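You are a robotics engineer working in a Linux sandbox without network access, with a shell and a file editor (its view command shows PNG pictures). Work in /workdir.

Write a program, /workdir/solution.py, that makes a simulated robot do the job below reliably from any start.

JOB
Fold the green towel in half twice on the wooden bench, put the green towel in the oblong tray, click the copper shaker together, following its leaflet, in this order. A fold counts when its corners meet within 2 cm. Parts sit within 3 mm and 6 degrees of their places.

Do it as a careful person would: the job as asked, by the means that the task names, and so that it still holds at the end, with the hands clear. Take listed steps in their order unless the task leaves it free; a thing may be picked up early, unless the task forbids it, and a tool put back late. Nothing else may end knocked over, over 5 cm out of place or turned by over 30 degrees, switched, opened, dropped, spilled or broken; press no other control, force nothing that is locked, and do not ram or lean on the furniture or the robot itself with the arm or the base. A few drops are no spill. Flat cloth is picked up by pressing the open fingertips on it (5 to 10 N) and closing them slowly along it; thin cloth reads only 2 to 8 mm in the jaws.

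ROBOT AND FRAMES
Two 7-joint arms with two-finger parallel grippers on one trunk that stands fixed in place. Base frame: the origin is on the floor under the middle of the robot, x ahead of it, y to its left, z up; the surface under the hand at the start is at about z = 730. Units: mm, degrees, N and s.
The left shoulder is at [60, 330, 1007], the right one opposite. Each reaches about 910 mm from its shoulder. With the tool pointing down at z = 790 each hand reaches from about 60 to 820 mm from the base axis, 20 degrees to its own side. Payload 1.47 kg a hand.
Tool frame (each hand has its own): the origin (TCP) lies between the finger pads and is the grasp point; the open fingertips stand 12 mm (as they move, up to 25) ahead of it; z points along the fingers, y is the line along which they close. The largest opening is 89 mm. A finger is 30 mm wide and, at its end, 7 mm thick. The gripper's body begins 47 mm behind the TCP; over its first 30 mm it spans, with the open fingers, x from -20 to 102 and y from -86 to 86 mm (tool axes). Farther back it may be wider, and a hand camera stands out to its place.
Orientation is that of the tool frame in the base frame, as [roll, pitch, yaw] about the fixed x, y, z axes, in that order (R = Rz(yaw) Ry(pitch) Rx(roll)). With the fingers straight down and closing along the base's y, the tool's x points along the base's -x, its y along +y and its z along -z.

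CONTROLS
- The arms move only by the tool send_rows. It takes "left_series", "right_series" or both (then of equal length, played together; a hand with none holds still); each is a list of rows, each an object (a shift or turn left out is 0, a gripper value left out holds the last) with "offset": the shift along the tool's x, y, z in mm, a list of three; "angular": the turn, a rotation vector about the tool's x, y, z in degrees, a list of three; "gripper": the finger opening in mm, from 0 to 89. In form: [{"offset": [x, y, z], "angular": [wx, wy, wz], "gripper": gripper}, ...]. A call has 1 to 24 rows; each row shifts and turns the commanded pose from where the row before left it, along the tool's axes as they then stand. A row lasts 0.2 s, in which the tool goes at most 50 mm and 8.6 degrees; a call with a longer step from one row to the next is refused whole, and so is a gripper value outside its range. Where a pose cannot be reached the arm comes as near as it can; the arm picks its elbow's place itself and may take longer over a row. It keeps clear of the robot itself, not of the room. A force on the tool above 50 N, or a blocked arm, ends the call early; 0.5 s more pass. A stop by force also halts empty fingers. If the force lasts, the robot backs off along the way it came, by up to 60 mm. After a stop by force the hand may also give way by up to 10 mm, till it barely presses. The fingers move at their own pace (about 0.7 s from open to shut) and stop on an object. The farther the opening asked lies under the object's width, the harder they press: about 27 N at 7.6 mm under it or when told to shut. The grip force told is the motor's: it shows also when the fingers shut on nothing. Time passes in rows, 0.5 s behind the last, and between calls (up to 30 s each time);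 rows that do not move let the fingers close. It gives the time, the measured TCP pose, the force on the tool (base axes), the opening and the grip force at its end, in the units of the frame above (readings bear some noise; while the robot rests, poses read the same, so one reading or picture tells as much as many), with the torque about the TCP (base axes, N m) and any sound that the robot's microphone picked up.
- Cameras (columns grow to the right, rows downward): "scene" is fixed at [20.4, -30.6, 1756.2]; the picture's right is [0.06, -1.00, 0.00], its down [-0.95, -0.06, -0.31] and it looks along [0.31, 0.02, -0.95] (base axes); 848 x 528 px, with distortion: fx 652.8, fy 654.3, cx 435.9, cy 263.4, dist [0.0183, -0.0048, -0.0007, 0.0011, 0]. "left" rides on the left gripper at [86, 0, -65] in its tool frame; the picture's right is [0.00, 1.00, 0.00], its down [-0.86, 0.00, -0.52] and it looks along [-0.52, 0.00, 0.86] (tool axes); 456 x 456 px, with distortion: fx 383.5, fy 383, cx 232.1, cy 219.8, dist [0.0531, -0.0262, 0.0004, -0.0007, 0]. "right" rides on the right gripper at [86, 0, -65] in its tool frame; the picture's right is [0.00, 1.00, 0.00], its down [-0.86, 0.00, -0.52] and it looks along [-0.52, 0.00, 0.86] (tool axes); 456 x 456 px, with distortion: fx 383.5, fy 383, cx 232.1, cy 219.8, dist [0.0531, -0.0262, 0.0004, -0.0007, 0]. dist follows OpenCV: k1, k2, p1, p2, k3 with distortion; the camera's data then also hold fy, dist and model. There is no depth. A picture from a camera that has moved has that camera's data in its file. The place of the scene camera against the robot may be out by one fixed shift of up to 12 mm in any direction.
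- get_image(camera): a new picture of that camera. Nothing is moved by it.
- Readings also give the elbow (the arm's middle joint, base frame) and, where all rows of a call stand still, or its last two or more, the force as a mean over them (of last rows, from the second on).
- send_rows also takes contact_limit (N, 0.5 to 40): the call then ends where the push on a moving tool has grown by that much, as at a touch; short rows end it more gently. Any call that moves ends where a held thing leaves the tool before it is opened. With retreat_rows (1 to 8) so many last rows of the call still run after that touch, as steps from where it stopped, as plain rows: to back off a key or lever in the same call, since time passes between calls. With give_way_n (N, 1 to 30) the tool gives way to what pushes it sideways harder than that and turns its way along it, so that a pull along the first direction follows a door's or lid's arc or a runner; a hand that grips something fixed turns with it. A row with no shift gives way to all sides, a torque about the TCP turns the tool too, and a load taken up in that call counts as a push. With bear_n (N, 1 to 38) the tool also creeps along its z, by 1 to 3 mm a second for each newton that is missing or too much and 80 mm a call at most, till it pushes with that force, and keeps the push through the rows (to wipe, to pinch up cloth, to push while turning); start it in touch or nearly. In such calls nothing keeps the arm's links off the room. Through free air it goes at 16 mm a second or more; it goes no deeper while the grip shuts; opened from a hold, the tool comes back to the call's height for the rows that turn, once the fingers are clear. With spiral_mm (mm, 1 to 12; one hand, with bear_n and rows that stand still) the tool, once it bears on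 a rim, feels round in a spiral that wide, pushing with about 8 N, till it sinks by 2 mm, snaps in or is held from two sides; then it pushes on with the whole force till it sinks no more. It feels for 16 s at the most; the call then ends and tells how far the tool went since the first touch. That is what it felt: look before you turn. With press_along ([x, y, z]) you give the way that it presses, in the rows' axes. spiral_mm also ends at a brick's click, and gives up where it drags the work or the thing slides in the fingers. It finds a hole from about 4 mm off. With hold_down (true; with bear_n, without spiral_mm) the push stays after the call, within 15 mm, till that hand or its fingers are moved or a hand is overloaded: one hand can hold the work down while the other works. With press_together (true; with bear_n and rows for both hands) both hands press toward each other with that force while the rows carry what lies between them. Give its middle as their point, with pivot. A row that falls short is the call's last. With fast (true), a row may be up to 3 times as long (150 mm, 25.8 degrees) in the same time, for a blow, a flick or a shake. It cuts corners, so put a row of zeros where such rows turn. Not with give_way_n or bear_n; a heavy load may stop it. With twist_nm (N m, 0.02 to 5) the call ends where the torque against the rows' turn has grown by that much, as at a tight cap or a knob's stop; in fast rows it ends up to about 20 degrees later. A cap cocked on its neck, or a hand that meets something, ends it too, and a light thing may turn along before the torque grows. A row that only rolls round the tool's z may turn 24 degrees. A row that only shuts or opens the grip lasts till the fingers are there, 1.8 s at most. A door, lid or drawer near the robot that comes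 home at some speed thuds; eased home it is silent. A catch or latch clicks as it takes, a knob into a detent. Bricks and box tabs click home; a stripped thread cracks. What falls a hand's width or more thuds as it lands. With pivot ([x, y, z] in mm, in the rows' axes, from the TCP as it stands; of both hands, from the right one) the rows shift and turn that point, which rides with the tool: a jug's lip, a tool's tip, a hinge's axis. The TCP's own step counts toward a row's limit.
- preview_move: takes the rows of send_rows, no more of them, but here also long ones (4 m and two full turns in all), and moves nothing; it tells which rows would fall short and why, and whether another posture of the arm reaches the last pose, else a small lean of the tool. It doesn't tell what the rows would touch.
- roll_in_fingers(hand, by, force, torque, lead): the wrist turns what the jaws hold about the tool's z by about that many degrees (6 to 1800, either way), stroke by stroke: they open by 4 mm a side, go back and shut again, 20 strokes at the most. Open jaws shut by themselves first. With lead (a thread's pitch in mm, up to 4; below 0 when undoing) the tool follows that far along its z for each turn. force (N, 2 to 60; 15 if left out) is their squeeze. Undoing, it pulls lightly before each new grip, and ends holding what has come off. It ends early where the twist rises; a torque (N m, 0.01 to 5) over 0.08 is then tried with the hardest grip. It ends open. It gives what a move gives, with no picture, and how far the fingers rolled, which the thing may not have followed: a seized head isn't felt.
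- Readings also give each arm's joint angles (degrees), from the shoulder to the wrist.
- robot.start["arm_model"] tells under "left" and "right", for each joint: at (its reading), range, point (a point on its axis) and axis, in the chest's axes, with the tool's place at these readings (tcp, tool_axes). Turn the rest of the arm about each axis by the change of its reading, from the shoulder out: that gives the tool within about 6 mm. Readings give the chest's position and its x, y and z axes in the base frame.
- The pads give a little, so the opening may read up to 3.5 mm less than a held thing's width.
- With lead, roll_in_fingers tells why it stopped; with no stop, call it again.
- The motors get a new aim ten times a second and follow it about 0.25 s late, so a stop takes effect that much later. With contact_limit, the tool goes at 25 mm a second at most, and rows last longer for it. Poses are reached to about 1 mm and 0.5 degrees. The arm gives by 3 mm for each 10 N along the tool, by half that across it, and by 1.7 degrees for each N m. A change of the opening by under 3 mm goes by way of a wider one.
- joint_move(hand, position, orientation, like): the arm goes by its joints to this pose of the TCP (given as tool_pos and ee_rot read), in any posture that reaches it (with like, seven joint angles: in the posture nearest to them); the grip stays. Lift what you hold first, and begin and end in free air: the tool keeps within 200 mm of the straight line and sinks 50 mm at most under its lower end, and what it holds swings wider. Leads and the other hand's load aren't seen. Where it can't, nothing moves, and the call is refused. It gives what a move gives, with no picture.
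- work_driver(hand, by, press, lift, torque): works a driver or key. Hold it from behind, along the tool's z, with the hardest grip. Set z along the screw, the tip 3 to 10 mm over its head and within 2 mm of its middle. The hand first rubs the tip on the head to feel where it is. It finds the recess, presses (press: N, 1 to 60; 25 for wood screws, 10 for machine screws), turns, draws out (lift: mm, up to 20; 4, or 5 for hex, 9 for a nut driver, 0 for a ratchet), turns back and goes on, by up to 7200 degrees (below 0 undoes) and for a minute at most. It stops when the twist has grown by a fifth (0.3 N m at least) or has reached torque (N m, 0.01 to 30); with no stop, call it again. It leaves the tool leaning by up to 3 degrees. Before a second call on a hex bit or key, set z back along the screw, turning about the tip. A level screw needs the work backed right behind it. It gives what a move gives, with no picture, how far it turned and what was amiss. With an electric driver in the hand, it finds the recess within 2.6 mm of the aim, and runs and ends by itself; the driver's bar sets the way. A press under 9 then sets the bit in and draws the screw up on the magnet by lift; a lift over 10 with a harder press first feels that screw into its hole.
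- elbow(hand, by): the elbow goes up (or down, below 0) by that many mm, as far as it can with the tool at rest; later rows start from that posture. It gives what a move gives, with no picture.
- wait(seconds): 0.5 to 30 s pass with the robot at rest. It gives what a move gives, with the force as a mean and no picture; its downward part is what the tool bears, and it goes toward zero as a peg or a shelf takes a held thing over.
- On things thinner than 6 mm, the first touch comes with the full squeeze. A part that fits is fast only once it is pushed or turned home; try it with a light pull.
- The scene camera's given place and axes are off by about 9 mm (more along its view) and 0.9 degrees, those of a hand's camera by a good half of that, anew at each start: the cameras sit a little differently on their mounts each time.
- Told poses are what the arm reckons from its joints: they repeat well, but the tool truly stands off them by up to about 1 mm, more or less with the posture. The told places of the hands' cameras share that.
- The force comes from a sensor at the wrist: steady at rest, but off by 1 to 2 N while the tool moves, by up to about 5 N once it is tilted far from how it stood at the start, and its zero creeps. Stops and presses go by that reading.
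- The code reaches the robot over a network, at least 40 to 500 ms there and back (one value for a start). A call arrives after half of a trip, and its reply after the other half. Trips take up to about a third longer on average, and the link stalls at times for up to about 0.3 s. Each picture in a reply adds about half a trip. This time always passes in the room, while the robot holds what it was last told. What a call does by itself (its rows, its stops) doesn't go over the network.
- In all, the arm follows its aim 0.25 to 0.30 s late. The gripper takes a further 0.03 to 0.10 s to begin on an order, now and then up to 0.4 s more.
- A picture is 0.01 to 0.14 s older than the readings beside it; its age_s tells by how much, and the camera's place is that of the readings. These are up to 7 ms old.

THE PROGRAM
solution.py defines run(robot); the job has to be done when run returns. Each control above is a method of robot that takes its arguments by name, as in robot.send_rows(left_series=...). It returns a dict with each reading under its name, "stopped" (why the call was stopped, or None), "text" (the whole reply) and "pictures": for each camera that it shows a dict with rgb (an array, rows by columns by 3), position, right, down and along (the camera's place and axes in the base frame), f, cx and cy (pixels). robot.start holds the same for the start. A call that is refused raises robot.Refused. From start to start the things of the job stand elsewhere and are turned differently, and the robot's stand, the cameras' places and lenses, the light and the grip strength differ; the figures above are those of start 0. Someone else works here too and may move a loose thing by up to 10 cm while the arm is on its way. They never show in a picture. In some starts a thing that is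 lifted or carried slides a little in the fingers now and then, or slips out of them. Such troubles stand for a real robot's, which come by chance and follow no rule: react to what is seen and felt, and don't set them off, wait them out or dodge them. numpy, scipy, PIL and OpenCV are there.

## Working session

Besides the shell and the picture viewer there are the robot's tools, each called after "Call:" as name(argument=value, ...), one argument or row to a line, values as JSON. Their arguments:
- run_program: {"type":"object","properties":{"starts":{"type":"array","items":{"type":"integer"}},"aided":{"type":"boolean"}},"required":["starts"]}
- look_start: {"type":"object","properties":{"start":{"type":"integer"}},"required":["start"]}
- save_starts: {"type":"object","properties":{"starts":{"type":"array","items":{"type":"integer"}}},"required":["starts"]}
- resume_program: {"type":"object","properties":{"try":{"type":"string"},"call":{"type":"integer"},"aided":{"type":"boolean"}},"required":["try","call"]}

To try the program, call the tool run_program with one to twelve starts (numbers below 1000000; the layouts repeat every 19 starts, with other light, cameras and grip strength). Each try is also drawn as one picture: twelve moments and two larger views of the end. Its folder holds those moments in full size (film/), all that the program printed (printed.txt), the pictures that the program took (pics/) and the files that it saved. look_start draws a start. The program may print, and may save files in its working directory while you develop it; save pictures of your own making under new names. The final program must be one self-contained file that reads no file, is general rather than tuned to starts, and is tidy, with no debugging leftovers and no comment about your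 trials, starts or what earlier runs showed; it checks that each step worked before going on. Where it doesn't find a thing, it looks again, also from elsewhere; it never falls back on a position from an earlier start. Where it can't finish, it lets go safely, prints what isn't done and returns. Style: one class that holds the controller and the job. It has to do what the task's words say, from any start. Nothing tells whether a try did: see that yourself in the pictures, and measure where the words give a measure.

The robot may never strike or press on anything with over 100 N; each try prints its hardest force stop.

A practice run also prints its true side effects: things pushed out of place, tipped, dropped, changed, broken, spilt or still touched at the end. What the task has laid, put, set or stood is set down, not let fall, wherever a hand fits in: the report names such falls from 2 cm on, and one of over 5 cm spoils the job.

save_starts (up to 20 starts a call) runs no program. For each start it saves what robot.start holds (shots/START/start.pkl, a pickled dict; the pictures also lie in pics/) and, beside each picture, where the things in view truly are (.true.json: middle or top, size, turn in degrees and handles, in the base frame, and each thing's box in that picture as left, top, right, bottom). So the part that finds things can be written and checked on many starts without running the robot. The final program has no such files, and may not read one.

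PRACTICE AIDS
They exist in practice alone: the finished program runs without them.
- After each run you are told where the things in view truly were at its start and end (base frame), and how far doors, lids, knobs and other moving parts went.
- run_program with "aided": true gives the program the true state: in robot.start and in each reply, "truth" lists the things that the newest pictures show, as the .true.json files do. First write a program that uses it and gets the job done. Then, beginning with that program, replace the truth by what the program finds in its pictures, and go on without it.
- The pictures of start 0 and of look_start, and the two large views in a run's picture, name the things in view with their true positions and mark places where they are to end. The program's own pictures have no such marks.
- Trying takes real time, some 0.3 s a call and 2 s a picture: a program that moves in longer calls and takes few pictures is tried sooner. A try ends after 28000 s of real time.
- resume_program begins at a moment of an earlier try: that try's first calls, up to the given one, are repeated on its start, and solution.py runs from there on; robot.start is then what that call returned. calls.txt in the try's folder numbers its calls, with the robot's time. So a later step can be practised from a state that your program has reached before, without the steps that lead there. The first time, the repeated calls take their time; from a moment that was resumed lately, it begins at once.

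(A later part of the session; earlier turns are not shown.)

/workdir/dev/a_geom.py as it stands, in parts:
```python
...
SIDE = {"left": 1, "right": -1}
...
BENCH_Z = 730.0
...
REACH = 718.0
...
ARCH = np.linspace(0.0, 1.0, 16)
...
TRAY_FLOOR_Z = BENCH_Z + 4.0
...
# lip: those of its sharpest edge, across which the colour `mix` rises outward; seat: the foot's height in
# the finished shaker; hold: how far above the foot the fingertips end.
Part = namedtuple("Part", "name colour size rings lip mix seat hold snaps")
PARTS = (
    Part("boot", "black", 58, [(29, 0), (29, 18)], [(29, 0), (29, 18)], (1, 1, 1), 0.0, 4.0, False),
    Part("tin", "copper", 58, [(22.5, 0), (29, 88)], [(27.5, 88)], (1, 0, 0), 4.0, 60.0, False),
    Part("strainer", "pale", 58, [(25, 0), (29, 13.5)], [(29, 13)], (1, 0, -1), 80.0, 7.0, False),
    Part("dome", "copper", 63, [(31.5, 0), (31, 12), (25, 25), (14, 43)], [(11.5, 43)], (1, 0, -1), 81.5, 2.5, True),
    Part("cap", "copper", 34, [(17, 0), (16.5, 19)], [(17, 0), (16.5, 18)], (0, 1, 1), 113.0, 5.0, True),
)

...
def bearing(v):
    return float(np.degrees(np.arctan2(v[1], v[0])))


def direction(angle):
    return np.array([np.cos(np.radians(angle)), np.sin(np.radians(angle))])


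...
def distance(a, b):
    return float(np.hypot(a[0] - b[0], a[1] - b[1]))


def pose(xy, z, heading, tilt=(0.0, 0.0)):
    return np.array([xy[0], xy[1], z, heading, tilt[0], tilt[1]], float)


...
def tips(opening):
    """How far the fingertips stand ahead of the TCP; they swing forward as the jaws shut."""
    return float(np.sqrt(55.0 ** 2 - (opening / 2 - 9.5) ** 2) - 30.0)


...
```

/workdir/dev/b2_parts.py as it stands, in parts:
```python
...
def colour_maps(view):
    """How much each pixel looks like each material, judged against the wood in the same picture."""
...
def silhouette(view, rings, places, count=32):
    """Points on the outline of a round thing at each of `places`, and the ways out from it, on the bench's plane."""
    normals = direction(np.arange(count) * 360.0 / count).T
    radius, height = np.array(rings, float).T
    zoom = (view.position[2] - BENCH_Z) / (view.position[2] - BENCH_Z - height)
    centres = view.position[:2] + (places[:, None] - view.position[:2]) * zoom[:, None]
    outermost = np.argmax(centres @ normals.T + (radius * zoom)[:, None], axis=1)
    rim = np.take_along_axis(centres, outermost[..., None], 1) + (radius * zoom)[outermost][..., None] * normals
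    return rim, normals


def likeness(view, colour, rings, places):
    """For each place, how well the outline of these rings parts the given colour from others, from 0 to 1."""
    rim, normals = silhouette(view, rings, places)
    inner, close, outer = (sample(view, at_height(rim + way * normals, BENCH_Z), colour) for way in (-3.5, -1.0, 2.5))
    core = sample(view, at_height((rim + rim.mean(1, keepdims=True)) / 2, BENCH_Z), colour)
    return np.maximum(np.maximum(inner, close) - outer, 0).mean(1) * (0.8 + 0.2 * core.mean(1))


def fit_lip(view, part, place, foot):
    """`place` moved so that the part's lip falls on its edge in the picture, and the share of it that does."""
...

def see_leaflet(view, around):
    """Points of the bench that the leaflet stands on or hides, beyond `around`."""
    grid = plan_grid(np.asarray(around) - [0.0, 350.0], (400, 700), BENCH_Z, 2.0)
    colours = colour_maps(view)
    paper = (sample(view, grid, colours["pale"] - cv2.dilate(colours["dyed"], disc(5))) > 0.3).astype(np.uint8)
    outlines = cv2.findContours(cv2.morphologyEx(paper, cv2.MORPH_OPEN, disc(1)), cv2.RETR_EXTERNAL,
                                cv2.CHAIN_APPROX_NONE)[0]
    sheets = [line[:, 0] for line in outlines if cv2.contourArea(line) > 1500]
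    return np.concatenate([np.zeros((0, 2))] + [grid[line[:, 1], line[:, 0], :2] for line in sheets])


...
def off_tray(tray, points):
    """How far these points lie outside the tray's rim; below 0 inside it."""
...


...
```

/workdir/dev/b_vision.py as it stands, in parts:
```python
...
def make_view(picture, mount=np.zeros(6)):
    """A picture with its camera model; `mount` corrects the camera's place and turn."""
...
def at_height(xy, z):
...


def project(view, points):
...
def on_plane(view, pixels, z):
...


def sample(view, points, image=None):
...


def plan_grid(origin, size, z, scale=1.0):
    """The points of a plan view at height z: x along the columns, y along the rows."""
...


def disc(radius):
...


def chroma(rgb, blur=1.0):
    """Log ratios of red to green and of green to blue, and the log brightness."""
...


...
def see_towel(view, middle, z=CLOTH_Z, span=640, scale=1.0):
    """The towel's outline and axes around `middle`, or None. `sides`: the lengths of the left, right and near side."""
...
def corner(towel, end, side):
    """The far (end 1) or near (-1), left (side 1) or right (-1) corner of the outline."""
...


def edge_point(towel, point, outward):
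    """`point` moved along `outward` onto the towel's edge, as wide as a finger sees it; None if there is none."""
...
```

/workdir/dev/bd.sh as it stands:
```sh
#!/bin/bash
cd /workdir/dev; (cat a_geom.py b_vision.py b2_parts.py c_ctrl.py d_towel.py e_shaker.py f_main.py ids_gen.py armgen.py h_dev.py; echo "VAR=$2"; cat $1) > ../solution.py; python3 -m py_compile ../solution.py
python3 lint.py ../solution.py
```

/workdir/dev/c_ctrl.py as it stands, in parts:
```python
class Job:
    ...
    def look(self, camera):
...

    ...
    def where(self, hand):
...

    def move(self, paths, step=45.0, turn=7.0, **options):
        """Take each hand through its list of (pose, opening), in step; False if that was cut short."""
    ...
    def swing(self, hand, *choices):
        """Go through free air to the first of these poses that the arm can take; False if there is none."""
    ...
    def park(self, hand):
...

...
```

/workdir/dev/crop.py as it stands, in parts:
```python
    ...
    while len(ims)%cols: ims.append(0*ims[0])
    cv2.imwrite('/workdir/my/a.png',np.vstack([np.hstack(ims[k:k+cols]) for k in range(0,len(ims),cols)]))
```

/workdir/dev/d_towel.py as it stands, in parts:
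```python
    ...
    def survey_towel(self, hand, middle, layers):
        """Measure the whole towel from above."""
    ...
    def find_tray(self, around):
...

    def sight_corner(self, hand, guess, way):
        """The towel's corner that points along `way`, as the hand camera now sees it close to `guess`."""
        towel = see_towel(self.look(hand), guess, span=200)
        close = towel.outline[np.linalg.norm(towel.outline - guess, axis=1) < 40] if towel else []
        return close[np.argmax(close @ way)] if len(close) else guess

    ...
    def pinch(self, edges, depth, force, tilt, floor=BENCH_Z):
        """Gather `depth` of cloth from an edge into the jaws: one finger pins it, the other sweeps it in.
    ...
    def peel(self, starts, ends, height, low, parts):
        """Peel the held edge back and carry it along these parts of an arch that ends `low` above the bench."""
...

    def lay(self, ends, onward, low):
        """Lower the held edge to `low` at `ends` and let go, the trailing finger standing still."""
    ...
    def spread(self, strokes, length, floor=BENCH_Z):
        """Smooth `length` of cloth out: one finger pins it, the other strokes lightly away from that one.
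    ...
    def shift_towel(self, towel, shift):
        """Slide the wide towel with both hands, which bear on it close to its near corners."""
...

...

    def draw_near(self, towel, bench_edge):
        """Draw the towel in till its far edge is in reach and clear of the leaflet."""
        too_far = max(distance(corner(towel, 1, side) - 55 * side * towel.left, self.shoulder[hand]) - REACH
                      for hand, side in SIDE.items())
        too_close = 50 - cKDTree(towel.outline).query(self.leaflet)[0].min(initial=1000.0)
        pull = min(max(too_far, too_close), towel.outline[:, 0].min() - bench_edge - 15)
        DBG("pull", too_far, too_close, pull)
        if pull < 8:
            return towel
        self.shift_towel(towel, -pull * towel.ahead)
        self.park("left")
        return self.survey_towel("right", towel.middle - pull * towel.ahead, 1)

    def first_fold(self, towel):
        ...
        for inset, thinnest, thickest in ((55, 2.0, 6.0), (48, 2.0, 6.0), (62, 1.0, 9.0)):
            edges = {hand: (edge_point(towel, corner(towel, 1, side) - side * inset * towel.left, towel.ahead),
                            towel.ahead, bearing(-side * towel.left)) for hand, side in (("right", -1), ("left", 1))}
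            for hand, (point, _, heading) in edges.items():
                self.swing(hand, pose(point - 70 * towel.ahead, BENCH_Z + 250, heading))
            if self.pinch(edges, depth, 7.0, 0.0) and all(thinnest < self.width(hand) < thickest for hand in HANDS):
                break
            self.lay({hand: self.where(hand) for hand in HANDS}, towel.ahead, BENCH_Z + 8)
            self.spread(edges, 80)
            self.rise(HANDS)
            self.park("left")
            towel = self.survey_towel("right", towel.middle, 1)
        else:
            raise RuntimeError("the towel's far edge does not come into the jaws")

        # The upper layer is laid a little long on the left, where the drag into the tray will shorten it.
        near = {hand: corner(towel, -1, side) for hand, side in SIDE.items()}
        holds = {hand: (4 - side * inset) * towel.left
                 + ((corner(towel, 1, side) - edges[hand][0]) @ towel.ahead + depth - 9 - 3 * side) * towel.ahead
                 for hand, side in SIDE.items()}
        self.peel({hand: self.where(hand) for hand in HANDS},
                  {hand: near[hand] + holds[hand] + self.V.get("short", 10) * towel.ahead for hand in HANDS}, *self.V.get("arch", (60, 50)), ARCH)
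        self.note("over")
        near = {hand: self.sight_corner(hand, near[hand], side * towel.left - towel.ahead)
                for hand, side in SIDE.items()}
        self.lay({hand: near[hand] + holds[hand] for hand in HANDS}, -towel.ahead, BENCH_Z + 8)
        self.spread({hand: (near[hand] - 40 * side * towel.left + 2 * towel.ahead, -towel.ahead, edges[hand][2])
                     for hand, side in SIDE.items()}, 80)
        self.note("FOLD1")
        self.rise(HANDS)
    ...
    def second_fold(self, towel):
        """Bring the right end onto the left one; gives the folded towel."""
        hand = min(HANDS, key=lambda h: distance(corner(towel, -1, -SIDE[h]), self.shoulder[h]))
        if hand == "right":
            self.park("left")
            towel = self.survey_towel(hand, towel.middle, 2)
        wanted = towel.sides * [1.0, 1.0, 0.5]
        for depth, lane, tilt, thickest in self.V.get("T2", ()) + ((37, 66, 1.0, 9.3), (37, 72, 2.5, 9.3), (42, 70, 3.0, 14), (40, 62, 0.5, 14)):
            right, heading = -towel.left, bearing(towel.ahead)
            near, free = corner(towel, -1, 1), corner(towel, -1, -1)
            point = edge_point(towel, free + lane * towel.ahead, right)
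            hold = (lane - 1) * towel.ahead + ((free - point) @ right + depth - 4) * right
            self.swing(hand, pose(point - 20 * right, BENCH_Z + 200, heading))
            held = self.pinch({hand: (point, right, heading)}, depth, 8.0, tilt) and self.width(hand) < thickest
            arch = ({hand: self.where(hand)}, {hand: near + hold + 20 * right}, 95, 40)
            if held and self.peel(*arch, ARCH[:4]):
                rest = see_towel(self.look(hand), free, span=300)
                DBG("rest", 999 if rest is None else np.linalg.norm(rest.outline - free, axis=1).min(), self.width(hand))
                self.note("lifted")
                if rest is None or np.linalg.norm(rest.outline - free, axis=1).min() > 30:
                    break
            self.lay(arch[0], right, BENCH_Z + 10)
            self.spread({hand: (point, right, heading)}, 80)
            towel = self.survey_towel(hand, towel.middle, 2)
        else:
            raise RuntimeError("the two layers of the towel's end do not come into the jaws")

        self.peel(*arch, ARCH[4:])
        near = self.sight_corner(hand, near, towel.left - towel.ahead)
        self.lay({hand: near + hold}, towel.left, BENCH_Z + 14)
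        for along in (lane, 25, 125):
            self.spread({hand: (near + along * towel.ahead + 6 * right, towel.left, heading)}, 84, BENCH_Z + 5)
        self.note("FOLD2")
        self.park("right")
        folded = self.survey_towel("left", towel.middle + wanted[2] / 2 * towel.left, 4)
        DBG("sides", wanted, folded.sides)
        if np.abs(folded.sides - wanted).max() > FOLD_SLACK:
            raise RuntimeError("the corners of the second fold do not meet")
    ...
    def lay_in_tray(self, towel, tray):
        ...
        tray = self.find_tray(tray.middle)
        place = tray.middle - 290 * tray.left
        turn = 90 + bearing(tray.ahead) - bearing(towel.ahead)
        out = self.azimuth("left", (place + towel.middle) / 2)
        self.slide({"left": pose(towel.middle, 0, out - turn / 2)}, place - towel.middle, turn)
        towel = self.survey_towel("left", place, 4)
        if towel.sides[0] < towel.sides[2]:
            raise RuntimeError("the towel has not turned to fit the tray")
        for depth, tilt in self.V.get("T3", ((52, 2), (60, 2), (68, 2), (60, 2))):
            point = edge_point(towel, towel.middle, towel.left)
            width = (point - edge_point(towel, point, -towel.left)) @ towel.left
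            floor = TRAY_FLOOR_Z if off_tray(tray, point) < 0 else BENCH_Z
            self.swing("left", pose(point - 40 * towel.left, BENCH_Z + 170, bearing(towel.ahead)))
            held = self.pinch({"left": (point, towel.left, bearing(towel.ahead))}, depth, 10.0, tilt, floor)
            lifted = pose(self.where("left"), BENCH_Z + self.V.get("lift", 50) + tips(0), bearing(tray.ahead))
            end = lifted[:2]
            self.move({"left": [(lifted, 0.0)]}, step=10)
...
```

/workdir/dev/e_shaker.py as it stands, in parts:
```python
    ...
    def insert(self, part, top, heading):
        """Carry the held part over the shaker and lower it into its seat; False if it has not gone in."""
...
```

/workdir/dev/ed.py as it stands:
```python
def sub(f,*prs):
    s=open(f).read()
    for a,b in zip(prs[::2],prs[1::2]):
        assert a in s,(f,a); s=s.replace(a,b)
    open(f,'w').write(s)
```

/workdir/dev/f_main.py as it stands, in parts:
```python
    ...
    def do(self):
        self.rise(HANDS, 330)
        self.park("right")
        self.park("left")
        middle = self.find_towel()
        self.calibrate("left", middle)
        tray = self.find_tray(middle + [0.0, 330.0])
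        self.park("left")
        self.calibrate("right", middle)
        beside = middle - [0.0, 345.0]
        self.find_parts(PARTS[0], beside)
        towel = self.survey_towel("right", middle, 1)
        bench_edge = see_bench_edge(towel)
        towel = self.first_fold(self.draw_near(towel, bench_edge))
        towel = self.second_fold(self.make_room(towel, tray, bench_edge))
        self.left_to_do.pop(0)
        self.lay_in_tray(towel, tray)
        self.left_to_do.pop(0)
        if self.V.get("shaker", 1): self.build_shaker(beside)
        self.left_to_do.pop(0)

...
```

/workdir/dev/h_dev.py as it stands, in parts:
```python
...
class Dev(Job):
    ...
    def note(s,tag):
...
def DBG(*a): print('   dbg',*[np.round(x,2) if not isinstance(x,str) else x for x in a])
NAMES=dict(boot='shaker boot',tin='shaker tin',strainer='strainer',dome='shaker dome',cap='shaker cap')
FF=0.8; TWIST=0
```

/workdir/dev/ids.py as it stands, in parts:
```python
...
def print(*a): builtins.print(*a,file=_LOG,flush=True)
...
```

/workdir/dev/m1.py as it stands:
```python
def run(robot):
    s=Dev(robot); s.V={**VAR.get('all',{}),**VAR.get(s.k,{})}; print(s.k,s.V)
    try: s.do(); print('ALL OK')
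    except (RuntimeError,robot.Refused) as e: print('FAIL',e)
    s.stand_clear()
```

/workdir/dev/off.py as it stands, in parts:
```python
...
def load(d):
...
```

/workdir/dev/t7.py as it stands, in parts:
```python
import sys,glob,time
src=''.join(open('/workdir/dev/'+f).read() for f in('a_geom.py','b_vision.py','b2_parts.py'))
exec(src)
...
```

```bash
cd /workdir/dev
python3 - <<'E'
from ed import sub
sub('d_towel.py',
'''    def draw_near(self, towel, bench_edge):
        """Draw the towel in till its far edge is in reach and clear of the leaflet."""
        too_far = max(distance(corner(towel, 1, side) - 55 * side * towel.left, self.shoulder[hand]) - REACH
                      for hand, side in SIDE.items())
        too_close = 50 - cKDTree(towel.outline).query(self.leaflet)[0].min(initial=1000.0)
        pull = min(max(too_far, too_close), towel.outline[:, 0].min() - bench_edge - 15)
        DBG("pull", too_far, too_close, pull)
        if pull < 8:
            return towel
        self.shift_towel(towel, -pull * towel.ahead)
        self.park("left")
        return self.survey_towel("right", towel.middle - pull * towel.ahead, 1)
''','''    def draw_near(self, towel, tray, bench_edge):
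        """Slide the flat towel, if need be, so that its far edge is in reach and it is clear of leaflet and tray."""
        too_far = max(distance(corner(towel, 1, side) - 55 * side * towel.left, self.shoulder[hand]) - REACH
                      for hand, side in SIDE.items())
        too_close = 50 - cKDTree(towel.outline).query(self.leaflet)[0].min(initial=1000.0)
        pull = max(min(max(too_far, too_close), towel.outline[:, 0].min() - bench_edge - 15), 0.0)
        shift = -pull * towel.ahead - max(16 - off_tray(tray, towel.outline).min(), 0.0) * tray.left
        DBG("pull", too_far, too_close, shift)
        if np.linalg.norm(shift) < 9:
            return towel
        self.shift_towel(towel, shift)
        self.park("left")
        return self.survey_towel("right", towel.middle + shift, 1)
''',
'''            self.spread(edges, 80)
''','',
'(4 - side * inset)','(3 - side * inset)','depth - 9 - 3 * side','depth - 5.5 - 3 * side',
'self.V.get("short", 10)','10','*self.V.get("arch", (60, 50))','60, 50',
'((37, 66, 1.0, 9.3), (37, 72, 2.5, 9.3), (42, 70, 3.0, 14), (40, 62, 0.5, 14))','((40, 66, 0.5, 9.3), (44, 72, 0.5, 9.3), (40, 60, 0.5, 14), (47, 66, 2.0, 14))',
'(lane - 1) * towel.ahead + ((free - point) @ right + depth - 4)','lane * towel.ahead + ((free - point) @ right + depth - 3)',
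'''            if held and self.peel(*arch, ARCH[:4]):
                rest = see_towel(self.look(hand), free, span=300)
                DBG("rest", 999 if rest is None else np.linalg.norm(rest.outline - free, axis=1).min(), self.width(hand))
                self.note("lifted")
                if rest is None or np.linalg.norm(rest.outline - free, axis=1).min() > 30:
                    break
            self.lay(arch[0], right, BENCH_Z + 10)
            self.spread({hand: (point, right, heading)}, 80)
''','''            if held:
                tip = self.sight_corner("scene", free, right - towel.ahead)
                self.peel(*arch, ARCH[:4])
                rest = see_towel(self.look("scene"), tip, span=200)
                DBG("rest", 999 if rest is None else np.linalg.norm(rest.outline - tip, axis=1).min(), tip - free, self.width(hand))
                self.note("lifted")
                if rest is None or np.linalg.norm(rest.outline - tip, axis=1).min() > 30:
                    break
            self.lay(arch[0], right, BENCH_Z + 10)
''',
'''        near = self.sight_corner(hand, near, towel.left - towel.ahead)
        self.lay({hand: near + hold}''','''        self.lay({hand: near + hold}''',
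'''    def sight_corner(self, hand, guess, way):
        """The towel's corner that points along `way`, as the hand camera now sees it close to `guess`."""
        towel = see_towel(self.look(hand), guess, span=200)
        close = towel.outline[np.linalg.norm(towel.outline - guess, axis=1) < 40] if towel else []''','''    def sight_corner(self, camera, guess, way):
        """The towel's corner that points along `way`, as that camera now sees it close to `guess`."""
        towel = see_towel(self.look(camera), guess, span=200)
        close = towel.outline[np.linalg.norm(towel.outline - guess, axis=1) < 50] if towel else []''',
)
s=open('d_towel.py').read(); i=s.index('        for depth, tilt in self.V.get("T3"')
s=s[:i]+'''        for depth, lane, thickest in self.V.get("T3", ()) + ((52, 0, 9.0), (60, 10, 9.0), (66, -10, 9.0), (58, 0, 14), (66, 5, 14)):
            point = edge_point(towel, towel.middle + lane * towel.ahead, towel.left)
            width = (point - edge_point(towel, point, -towel.left)) @ towel.left
            floor = TRAY_FLOOR_Z if off_tray(tray, point) < 0 else BENCH_Z
            self.swing("left", pose(point - 40 * towel.left, BENCH_Z + 170, bearing(towel.ahead)))
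            held = self.pinch({"left": (point, towel.left, bearing(towel.ahead))}, depth, 10.0, 2.0, floor)
            lifted = pose(self.where("left"), BENCH_Z + 50 + tips(0), bearing(tray.ahead))
            end = lifted[:2]
            held = held and self.width("left") < thickest and self.move({"left": [(lifted, 0.0)]}, step=10)
            self.note(f"lifted w{self.width('left')}")
            if held and self.width("left") > 3.8:
                end, floor = tray.middle + lane * tray.ahead + (width / 2 - depth + 13) * tray.left, TRAY_FLOOR_Z
                self.move({"left": [(pose(end - 30 * tray.left, lifted[2], lifted[3]), 0.0)]}, step=10)
            self.lay({"left": end}, tray.left, floor + 9)
            self.note("TRAY")
            towel = self.survey_towel("left", end - 30 * tray.left, 4)
            tray = self.find_tray(tray.middle)
            DBG("inside", off_tray(tray, towel.outline).max(), towel.sides, towel.share)
            if off_tray(tray, towel.outline).max() < 2:
                break
        else:
            raise RuntimeError("the towel does not lie inside the tray")
'''
open('d_towel.py','w').write(s)
sub('f_main.py','self.draw_near(towel, bench_edge)','self.draw_near(towel, tray, bench_edge)')
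E
./bd.sh m1.py "{'all':dict(shaker=0)}"; python3 mock.py 12 029; tail -3 /tmp/mock/log.txt | cut -c1-150; grep -E "ALL OK|FAIL" /tmp/mock/log.txt
```

```text
mock calls 124
FAIL the two layers of the towel's end do not come into the jaws
#124 [park<stand_clear] joint_move t=0.0 r [299.9, -470.0, 1050.0] [0, 0, 0] F[0.0, 0.0, 0.0] w89.0 g0.1 J[62, -36, -47, 124, -25, 83, -156] M[0.0, 0.
    !! 
FAIL the two layers of the towel's end do not come into the jaws
```

```bash
cd /workdir; cat > /tmp/tilt.py <<'E'
import glob,pickle
for d in sorted(glob.glob('/workdir/runs/02[0-9]_*')):
    seen={}
    for f in sorted(glob.glob(d+'/p[0-9]*.pkl')):
        r=pickle.load(open(f,'rb'))
        for n,t in r['truth'].items():
            if ('shaker' in n or n=='strainer') and t.get('tilt',0)>20: seen.setdefault((n,t['tilt'],tuple(t['centre']),tuple(t['foot_top_z'])),[]).append(f.split('/')[-1][1:6])
    for k,v in seen.items(): print(d[14:],k,v[0],v[-1])
E
python3 /tmp/tilt.py; for k in 1 3 13 15 18; do echo $k; grep -B1 -E "leaves|left the tool|thud" runs/028_start$k/log.txt | sed 's/ J\[.*//; s/, /,/g' | cut -c1-170; done
```

```text
028_start1 ('shaker tin', 86, (507.0, -299.0, 757.0), (723.0, 791.0)) 051_r 062_r
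028_start13 ('shaker tin', 86, (641.0, -407.0, 757.0), (715.0, 799.0)) 047_r 058_r
028_start18 ('shaker cap', 180, (387.0, -339.0, 739.0), (730.0, 749.0)) 059_r 064_r
028_start18 ('shaker cap', 180, (649.0, -274.0, 876.0), (867.0, 886.0)) 065_r 065_r
028_start18 ('shaker cap', 180, (650.0, -273.0, 864.0), (855.0, 874.0)) 066_r 066_r
028_start18 ('shaker cap', 180, (388.0, -339.0, 739.0), (730.0, 749.0)) 067_r 080_r
028_start18 ('shaker cap', 180, (651.0, -273.0, 876.0), (866.0, 886.0)) 073_r 073_r
028_start18 ('shaker cap', 180, (651.0, -273.0, 864.0), (855.0, 874.0)) 074_r 074_r
028_start18 ('shaker cap', 180, (652.0, -273.0, 877.0), (867.0, 886.0)) 081_r 081_r
028_start18 ('shaker cap', 180, (652.0, -273.0, 864.0), (855.0, 874.0)) 082_r 082_r
028_start18 ('shaker cap', 180, (388.0, -338.0, 739.0), (730.0, 749.0)) 083_r 096_r
028_start18 ('shaker cap', 180, (652.0, -274.0, 875.0), (866.0, 885.0)) 089_r 089_r
028_start18 ('shaker cap', 180, (652.0, -274.0, 864.0), (855.0, 874.0)) 090_r 090_r
029_start17 ('strainer', 80, (479.0, -189.0, 762.0), (721.0, 804.0)) 020_r 020_r
029_start17 ('strainer', 179, (456.0, -221.0, 738.0), (731.0, 745.0)) 021_r 021_r
029_start17 ('strainer', 179, (458.0, -220.0, 739.0), (731.0, 746.0)) 022_r 022_r
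029_start17 ('strainer', 180, (466.0, -201.0, 737.0), (730.0, 743.0)) 023_r 029_l
1
#43 [rise<spread]  t=93.6 l [419.3,210.3,775.7] [-91,0,2] F[-0.3,-0.9,1.6] w80.0 g0.1
    !! stopped in row 2 (left hand): the held thing left the tool; the commanded pose is now the measured one
--
#73 [rise<spread]  t=157.2 l [425.9,179.1,776.8] [1,3,0] F[-0.4,-0.7,0.8] w83.5 g0.3
    !! stopped in row 2 (left hand): the held thing left the tool; the commanded pose is now the measured one
--
#213 [insert<add_part]  t=420.0 r [498.7,-353.8,881.0] [-89,0,0] F[0.3,0.2,0.2] w46.1 g0.1
    !! stopped in row 14 (right hand): the held thing left the tool; the commanded pose is now the measured one
3
13
#191 [rise<let_go]  t=344.8 r [615.3,-306.0,881.7] [26,0,0] F[-0.6,-0.4,0.6] w46.0 g0.0
    !! stopped in row 1 (right hand): the held thing left the tool; the commanded pose is now the measured one
15
#51 [rise<spread]  t=121.2 l [440.7,217.4,777.0] [-91,0,2] F[0.4,-1.0,0.4] w79.6 g0.3
    !! stopped in row 2 (left hand): the held thing left the tool; the commanded pose is now the measured one
--
#81 [rise<spread]  t=189.6 l [448.3,204.6,778.2] [0,3,-1] F[0.6,-0.8,1.4] w84.0 g0.1
    !! stopped in row 2 (left hand): the held thing left the tool; the commanded pose is now the measured one
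--
#85 [rise<spread]  t=200.4 l [403.5,204.7,777.3] [0,3,0] F[0.1,-0.4,-1.2] w83.2 g0.0
    !! stopped in row 2 (left hand): the held thing left the tool; the commanded pose is now the measured one
--
#287 [rise<let_go]  t=600.5 r [668.6,-312.2,882.0] [138,0,0] F[-0.5,0.0,1.1] w46.0 g0.1
    !! stopped in row 1 (right hand): the held thing left the tool; the commanded pose is now the measured one
18
#93 [rise<spread]  t=225.1 l [499.9,236.4,786.2] [0,3,-1] F[0.8,0.1,2.2] w83.6 g0.4
    !! stopped in row 2 (left hand): the held thing left the tool; the commanded pose is now the measured one
--
#260 [lower<put_back]  t=569.5 r [450.0,-336.0,775.1] [3,0,0] F[0.0,0.1,0.0] w21.7 g0.0
    !! stopped in row 13 (right hand): the held thing left the tool; the commanded pose is now the measured one
--
#403 [insert<add_part]  t=945.5 r [531.3,-302.7,898.0] [3,0,0] F[0.0,0.4,-0.1] w21.7 g0.1
    !! heard: thud / stopped in row 18 (right hand): the held thing left the tool; the commanded pose is now the measured one
```

```bash
cd /workdir; cat > dev/pc.py <<'E'
"""pc.py name file... : crops round a part"""
import sys,pickle,cv2,numpy as np
exec(''.join(open('/workdir/dev/'+f).read() for f in('a_geom.py','b_vision.py')))
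N=dict(boot='shaker boot',tin='shaker tin',strainer='strainer',dome='shaker dome',cap='shaker cap'); ims=[]; W=170
for f in sys.argv[2:]:
    if f in N: n=N[f]; continue
    im=cv2.imread(f); r=pickle.load(open(f[:-3]+'pkl','rb')); r['cam']['rgb']=im; v=make_view(r['cam'],r['mount']); t=r['truth'][n]; c=np.array(t['centre'],float)
    px=project(v,c); z=W/2/(v.matrix[0,0]*.8*max(t['size'])/((c-v.position)@v.frame[:,2]))
    im=cv2.warpAffine(im,np.array([[z,0,W/2-z*px[0]],[0,z,W/2-z*px[1]]]),(W,W),flags=cv2.INTER_CUBIC)
    cv2.putText(im,f.split('start')[1][:-9]+' t%d'%t['tilt'],(3,12),0,.4,(255,0,0),1); ims.append(im)
cols=int(sys.argv[1])
while len(ims)%cols: ims.append(0*ims[0])
cv2.imwrite('/workdir/my/a.png',np.vstack([np.hstack(ims[k:k+cols]) for k in range(0,len(ims),cols)]))
E
A=runs/028_start18; B=runs/029_start17; grep PIC $A/log.txt | sed -n '22,27p;59,65p' | cut -c1-70; python3 dev/pc.py 7 cap $A/p0{59,60,61,63,64}_right.png $A/p0{09,10}_right.png strainer $A/p0{09,10,11}_right.png $B/p023_right.png  tin runs/028_start1/p05{1,2,3}_right.png
```

```text
#108 PIC p022_left view_from_above<survey_towel
#114 PIC p023_left lay_in_tray<do
#123 PIC p024_left view_from_above<survey_towel
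#125 PIC p025_left view_from_above<find_tray
#129 PIC p026_right view_from_above<find_parts
#131 PIC p027_right view_from_above<find_parts
#265 PIC p059_right view_from_above<find_parts
#267 PIC p060_right view_from_above<find_parts
#269 PIC p061_right view_from_above<find_parts
#271 PIC p062_right sight<add_part
#273 PIC p063_right sight<add_part
#278 PIC p064_right is_under_hand<pick
#284 PIC p065_right is_under_hand<insert
```

View /workdir/my/a.png

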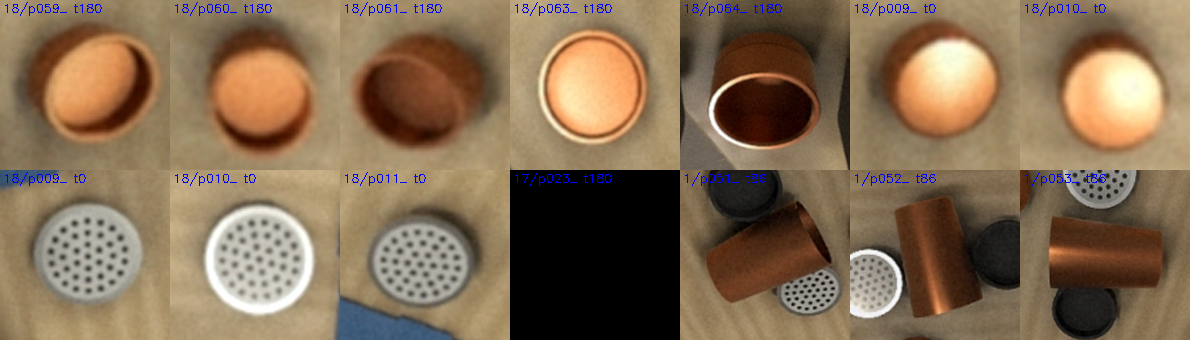

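```bash
cd /workdir/dev; cp e_shaker.py e_shaker_old.py
python3 - <<'E'
from ed import sub
sub('a_geom.py',
'''# the finished shaker; hold: how far above the foot the fingertips end.
Part = namedtuple("Part", "name colour size rings lip mix seat hold snaps")
PARTS = (
    Part("boot", "black", 58, [(29, 0), (29, 18)], [(29, 0), (29, 18)], (1, 1, 1), 0.0, 4.0, False),
    Part("tin", "copper", 58, [(22.5, 0), (29, 88)], [(27.5, 88)], (1, 0, 0), 4.0, 60.0, False),
    Part("strainer", "pale", 58, [(25, 0), (29, 13.5)], [(29, 13)], (1, 0, -1), 80.0, 7.0, False),
    Part("dome", "copper", 63, [(31.5, 0), (31, 12), (25, 25), (14, 43)], [(11.5, 43)], (1, 0, -1), 81.5, 2.5, True),
    Part("cap", "copper", 34, [(17, 0), (16.5, 19)], [(17, 0), (16.5, 18)], (0, 1, 1), 113.0, 5.0, True),
)''','''# the finished shaker; hold: how far above the foot the fingertips end; rests: the tilts at which it can lie
# with another outline than upright; marked: whether its top has dark marks, if only they tell it from its foot.
Part = namedtuple("Part", "name colour size rings lip mix seat hold snaps rests marked", defaults=(False, (), None))
PARTS = (
    Part("boot", "black", 58, rings=[(29, 0), (29, 18)], lip=[(29, 0), (29, 18)], mix=(1, 1, 1),
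         seat=0.0, hold=4.0),
    Part("tin", "copper", 58, rings=[(22.5, 0), (29, 88)], lip=[(27.5, 88)], mix=(1, 0, 0),
         seat=4.0, hold=60.0, rests=(86, 180)),
    Part("strainer", "pale", 58, rings=[(25, 0), (29, 13.5)], lip=[(29, 13)], mix=(1, 0, -1),
         seat=80.0, hold=7.0, marked=True),
    Part("dome", "copper", 63, rings=[(31.5, 0), (31, 12), (25, 25), (14, 43)], lip=[(11.5, 43)], mix=(1, 0, -1),
         seat=81.5, hold=2.5, snaps=True, rests=(118, 180)),
    Part("cap", "copper", 34, rings=[(17, 0), (16.5, 19)], lip=[(17, 0), (16.5, 18)], mix=(0, 1, 1),
         seat=113.0, hold=5.0, snaps=True, rests=(91,), marked=False),
)''')
sub('b2_parts.py',
'''    """Points on the outline of a round thing at each of `places`, and the ways out from it, on the bench's plane."""
    normals = direction(np.arange(count) * 360.0 / count).T
    radius, height = np.array(rings, float).T
    zoom = (view.position[2] - BENCH_Z) / (view.position[2] - BENCH_Z - height)
    centres = view.position[:2] + (places[:, None] - view.position[:2]) * zoom[:, None]
''','''    """Points on the outline of a thing at each of `places`, and the ways out from it, on the bench's plane.

    Each ring is level and has a radius, a height and perhaps an x and y shift from the thing's place.
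    """
    normals = direction(np.arange(count) * 360.0 / count).T
    radius, height, shifts = rings[:, 0], rings[:, 1], rings[:, 2:] if rings.shape[1] > 2 else 0.0
    zoom = (view.position[2] - BENCH_Z) / (view.position[2] - BENCH_Z - height)
    centres = view.position[:2] + (places[:, None] + shifts - view.position[:2]) * zoom[:, None]
''',
'''def see_leaflet(''','''def fallen_rings(part, tilt, toward):
    """The part as rings of no radius when its top is tipped by `tilt` toward a bearing; the last is its waist."""
    waist, circle = min(part.hold + 4, part.rings[-1][1] / 2), direction(np.arange(0.0, 360.0, 20.0)).T
    points = np.concatenate([at_height(radius * circle, height - waist) for radius, height in part.rings] + [[(0, 0, 0)]])
    x, y, z = Rotation.from_euler("yz", [tilt, toward], degrees=True).apply(points).T
    return np.column_stack([0 * z, z - z.min(), x, y])


def see_lie(views, part, around, span):
    """How the part most likely lies within `span` of `around`: (likeness, tilt, bearing of its top, x, y)."""
    colours = [colour_maps(view)[part.colour] for view in views]

    def best(places, tilts, bearings):
        choices = []
        for tilt in tilts:
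            for toward in bearings if tilt % 180 else [0.0]:
                scores = [likeness(view, colour, fallen_rings(part, tilt, toward), places)
                          for view, colour in zip(views, colours)]
                scores = np.average(np.sort(scores, axis=0), axis=0, weights=[1, 2, 2])
                choices.append((scores.max(), tilt, toward, *places[np.argmax(scores)]))
        DBG("lie", part.name, *[f"{t}:{max(c[0] for c in choices if c[1] == t):.2f}" for t in tilts])
        return max(choices)

    grid = plan_grid(np.asarray(around) - span, (2 * span, 2 * span), BENCH_Z + part.rings[-1][1] / 3, 3.0)
    filled = sum(sample(view, grid, colour) for view, colour in zip(views, colours)) > 1.2
    if not filled.any():
        return 0.0, 0, 0.0, *around
    _, tilt, toward, *place = best(grid[filled][:3000, :2], (0,) + part.rests, np.arange(0.0, 360.0, 15.0))
    places = plan_grid(np.subtract(place, 4), (9, 9), 0.0)[..., :2].reshape(-1, 2)
    return best(places, [tilt], toward + np.arange(-12.0, 13.0, 3.0))


def is_marked(view, part, place):
    """Whether the part's upper face, seen from overhead, has narrow dark marks: holes, or the gap inside a rim."""
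    grid = plan_grid(place - 40.0, (80, 80), BENCH_Z + part.rings[-1][1], 0.5)
    light = chroma(sample(view, grid))[2]
    face = np.linalg.norm(grid[..., :2] - place, axis=2) < 15.0
    dark = cv2.morphologyEx(light, cv2.MORPH_BLACKHAT, disc(6))[face]
    DBG("marks", part.name, np.percentile(dark, [80, 90, 95]))
    return bool(np.percentile(dark, 90) > 0.15)


def see_leaflet(''')
E
cd /workdir; cat > /tmp/mk.py <<'E'
import sys,glob,pickle,cv2,numpy as np,collections
exec(''.join(open('/workdir/dev/'+f).read() for f in('a_geom.py','b_vision.py','b2_parts.py')))
out=[]
def DBG(*a): out.append(a)
N=dict(strainer='strainer',cap='shaker cap'); R=collections.defaultdict(list)
for f in sorted(glob.glob('/workdir/runs/0[2-9][0-9]_*/p[0-9]*right.pkl')):
    r=pickle.load(open(f,'rb'))
    if not r.get('tag','').startswith('sight<') or 'mount' not in r: continue
    for part in (PARTS[2],PARTS[4]):
        t=r['truth'].get(N[part.name])
        if t and t['centre'][2]<745 and distance(t['centre'],r['cam']['position'])<12 and t['tilt']%180 in(0,1,179):
            r['cam']['rgb']=cv2.imread(f[:-3]+'png')[...,::-1]; v=make_view(r['cam'],r['mount'])
            p,sh=fit_lip(v,part,np.array(t['centre'][:2]),0); is_marked(v,part,p); R[part.name,t['tilt']].append((round(float(out[-1][2][1]),2),round(sh,1)))
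for k in R: print(k,*sorted(a for a,b in R[k]),'share',min(b for a,b in R[k]))
E
python3 /tmp/mk.py
cat > /tmp/lie.py <<'E'
import sys,glob,pickle,cv2,numpy as np,time
sys.path.insert(0,'/workdir/dev'); from off import load
exec(''.join(open('/workdir/dev/'+f).read() for f in('a_geom.py','b_vision.py','b2_parts.py')))
out=[]
def DBG(*a): out.append(a)
N=dict(boot='shaker boot',tin='shaker tin',strainer='strainer',dome='shaker dome',cap='shaker cap')
for d in sys.argv[2:]:
    P=[r for r in load(d) if 'find_parts' in r['tag']]; seen=set()
    for i in range(0,len(P)-2,3):
        V=[make_view(r['cam'],r['mount']) for r in P[i:i+3]]; c=on_plane(V[1],[V[1].matrix[:2,2]],730)[0]
        for part in PARTS[1:]:
            t=P[i+2]['truth'].get(N[part.name])
            if not t or not part.rests or t['centre'][2]>780 or distance(t['centre'],c)>260 or t['tilt']<int(sys.argv[1]): continue
            key=(part.name,t['tilt'],tuple(np.round(np.array(t['centre'])/5)))
            if key in seen: continue
            seen.add(key); t0=time.time(); out.clear(); l=see_lie(V,part,c,330)
            print(d[5:],P[i]['name'][:4],part.name,'true',t['tilt'],t['yaw'],*out[0][2:],'->',round(l[0],2),l[1],l[2],np.round(np.subtract(l[3:],t['centre'][:2])),f'{time.time()-t0:.1f}s','' if abs(l[1]-t['tilt'])<25 else 'WRONG')
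E
python3 /tmp/lie.py 0 runs/028_start{1,13,18} runs/023_start6
```

```text
('strainer', 0) 0.62 0.64 0.65 0.67 0.68 0.73 0.86 share 0.9
('cap', 0) 0.0 0.01 0.01 0.02 0.02 0.04 0.08 share 0.7
('cap', 180) 0.25 0.25 0.27 0.28 0.3 share 0.8
028_start1 p009 tin true 0 81.0 0:0.98 86:0.35 180:0.63 -> 0.99 0 0.0 [-1. -1.] 1.8s 
028_start1 p009 dome true 0 -80.0 0:0.98 118:0.51 180:0.37 -> 0.98 0 0.0 [ 0. -1.] 2.7s 
028_start1 p009 cap true 0 -176.0 0:0.96 91:0.73 -> 0.96 0 0.0 [ 1. -0.] 1.7s 
028_start1 p051 tin true 86 135.0 0:0.32 86:0.65 180:0.40 -> 0.97 86 189.0 [1. 0.] 1.6s 
028_start13 p009 tin true 0 -113.0 0:0.91 86:0.42 180:0.63 -> 0.95 0 0.0 [-0.  1.] 1.8s 
028_start13 p009 dome true 0 172.0 0:0.93 118:0.48 180:0.46 -> 0.95 0 0.0 [-0. -2.] 2.8s 
028_start13 p009 cap true 0 95.0 0:0.40 91:0.64 -> 0.68 91 252.0 [5. 5.] 1.9s WRONG
028_start13 p033 tin true 0 -106.0 0:0.93 86:0.42 180:0.55 -> 0.95 0 0.0 [-1.  1.] 1.7s 
028_start13 p047 tin true 86 -159.0 0:0.37 86:0.96 180:0.43 -> 0.96 86 285.0 [-0.  1.] 2.0s 
028_start18 p009 tin true 0 19.0 0:0.88 86:0.40 180:0.58 -> 0.9 0 0.0 [-1. -3.] 1.7s 
028_start18 p009 dome true 0 147.0 0:0.95 118:0.53 180:0.46 -> 0.96 0 0.0 [-3. -3.] 2.6s 
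028_start18 p009 cap true 0 -124.0 0:0.40 91:0.51 -> 0.67 91 96.0 [-0.  1.] 1.8s WRONG
028_start18 p059 tin true 0 18.0 0:0.48 86:0.44 180:0.38 -> 0.49 0 0.0 [2. 0.] 1.5s 
028_start18 p059 cap true 180 -43.0 0:0.98 91:0.77 -> 0.98 0 0.0 [-1. -2.] 1.5s WRONG
028_start18 p067 cap true 180 -43.0 0:0.96 91:0.80 -> 0.99 0 0.0 [-2. -2.] 1.3s WRONG
028_start18 p091 tin true 0 17.0 0:0.48 86:0.44 180:0.40 -> 0.5 0 0.0 [ 2. -1.] 1.6s 
023_start6 p005 tin true 0 55.0 0:0.83 86:0.45 180:0.51 -> 0.97 0 0.0 [-0. -1.] 1.6s 
023_start6 p005 dome true 0 -130.0 0:0.95 118:0.51 180:0.37 -> 0.96 0 0.0 [-1.  1.] 2.3s 
023_start6 p005 cap true 0 73.0 0:0.80 91:0.61 -> 0.83 0 0.0 [-1. -1.] 1.5s 
```

```bash
cd /workdir/dev; python3 - <<'E'
from ed import sub
sub('b2_parts.py',
'''    filled = sum(sample(view, grid, colour) for view, colour in zip(views, colours)) > 1.2
''','''    filled = cv2.blur(sum(sample(view, grid, colour) for view, colour in zip(views, colours)), (7, 7)) > 1.4
    DBG("filled", filled.sum())
''','grid[filled][:3000, :2]','grid[filled][:30000, :2]','np.average(np.sort(scores, axis=0), axis=0, weights=[1, 2, 2])','np.average(np.sort(scores, axis=0), axis=0, weights=[1, 3, 3])')
E
cd /workdir; sed -i 's/\*out\[0\]\[2:\]/out[0][1],*(out[1][2:] if len(out)>1 else [])/' /tmp/lie.py; python3 /tmp/lie.py 0 runs/028_start{1,13,18} runs/023_start* | awk '/WRONG|true 86|cap/' | cut -c1-110
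```

```text
028_start1 p009 cap true 0 -176.0 1930 0:0.96 91:0.76 -> 0.97 0 0.0 [ 1. -0.] 1.2s 
028_start1 p051 tin true 86 135.0 1848 0:0.33 86:0.65 180:0.41 -> 0.98 86 189.0 [1. 0.] 1.1s 
028_start13 p009 cap true 0 95.0 1952 0:0.95 91:0.71 -> 0.95 0 0.0 [1. 3.] 1.2s 
028_start13 p047 tin true 86 -159.0 1987 0:0.38 86:0.96 180:0.44 -> 0.96 86 285.0 [-0.  1.] 1.3s 
028_start18 p009 cap true 0 -124.0 1890 0:0.84 91:0.68 -> 0.87 0 0.0 [-0. -1.] 1.1s 
028_start18 p059 cap true 180 -43.0 1650 0:0.99 91:0.79 -> 0.99 0 0.0 [-1. -2.] 0.9s WRONG
028_start18 p067 cap true 180 -43.0 1638 0:0.97 91:0.81 -> 0.99 0 0.0 [-2. -2.] 0.9s WRONG
023_start11 p005 cap true 0 168.0 1607 0:0.39 91:0.49 -> 0.51 91 90.0 [270. -52.] 0.9s WRONG
023_start13 p005 cap true 0 95.0 1949 0:0.92 91:0.69 -> 0.94 0 0.0 [-0.  4.] 1.1s 
023_start17 p005 cap true 0 162.0 1081 0:0.91 91:0.60 -> 0.91 0 0.0 [ 2. -1.] 0.5s 
023_start3 p005 cap true 0 114.0 2210 0:0.90 91:0.60 -> 0.91 0 0.0 [2. 0.] 1.3s 
023_start6 p005 cap true 0 73.0 1720 0:0.84 91:0.62 -> 0.86 0 0.0 [-1. -1.] 0.9s 
023_start8 p005 cap true 0 -71.0 1630 0:0.94 91:0.62 -> 0.94 0 0.0 [ 1. -1.] 0.9s 
```

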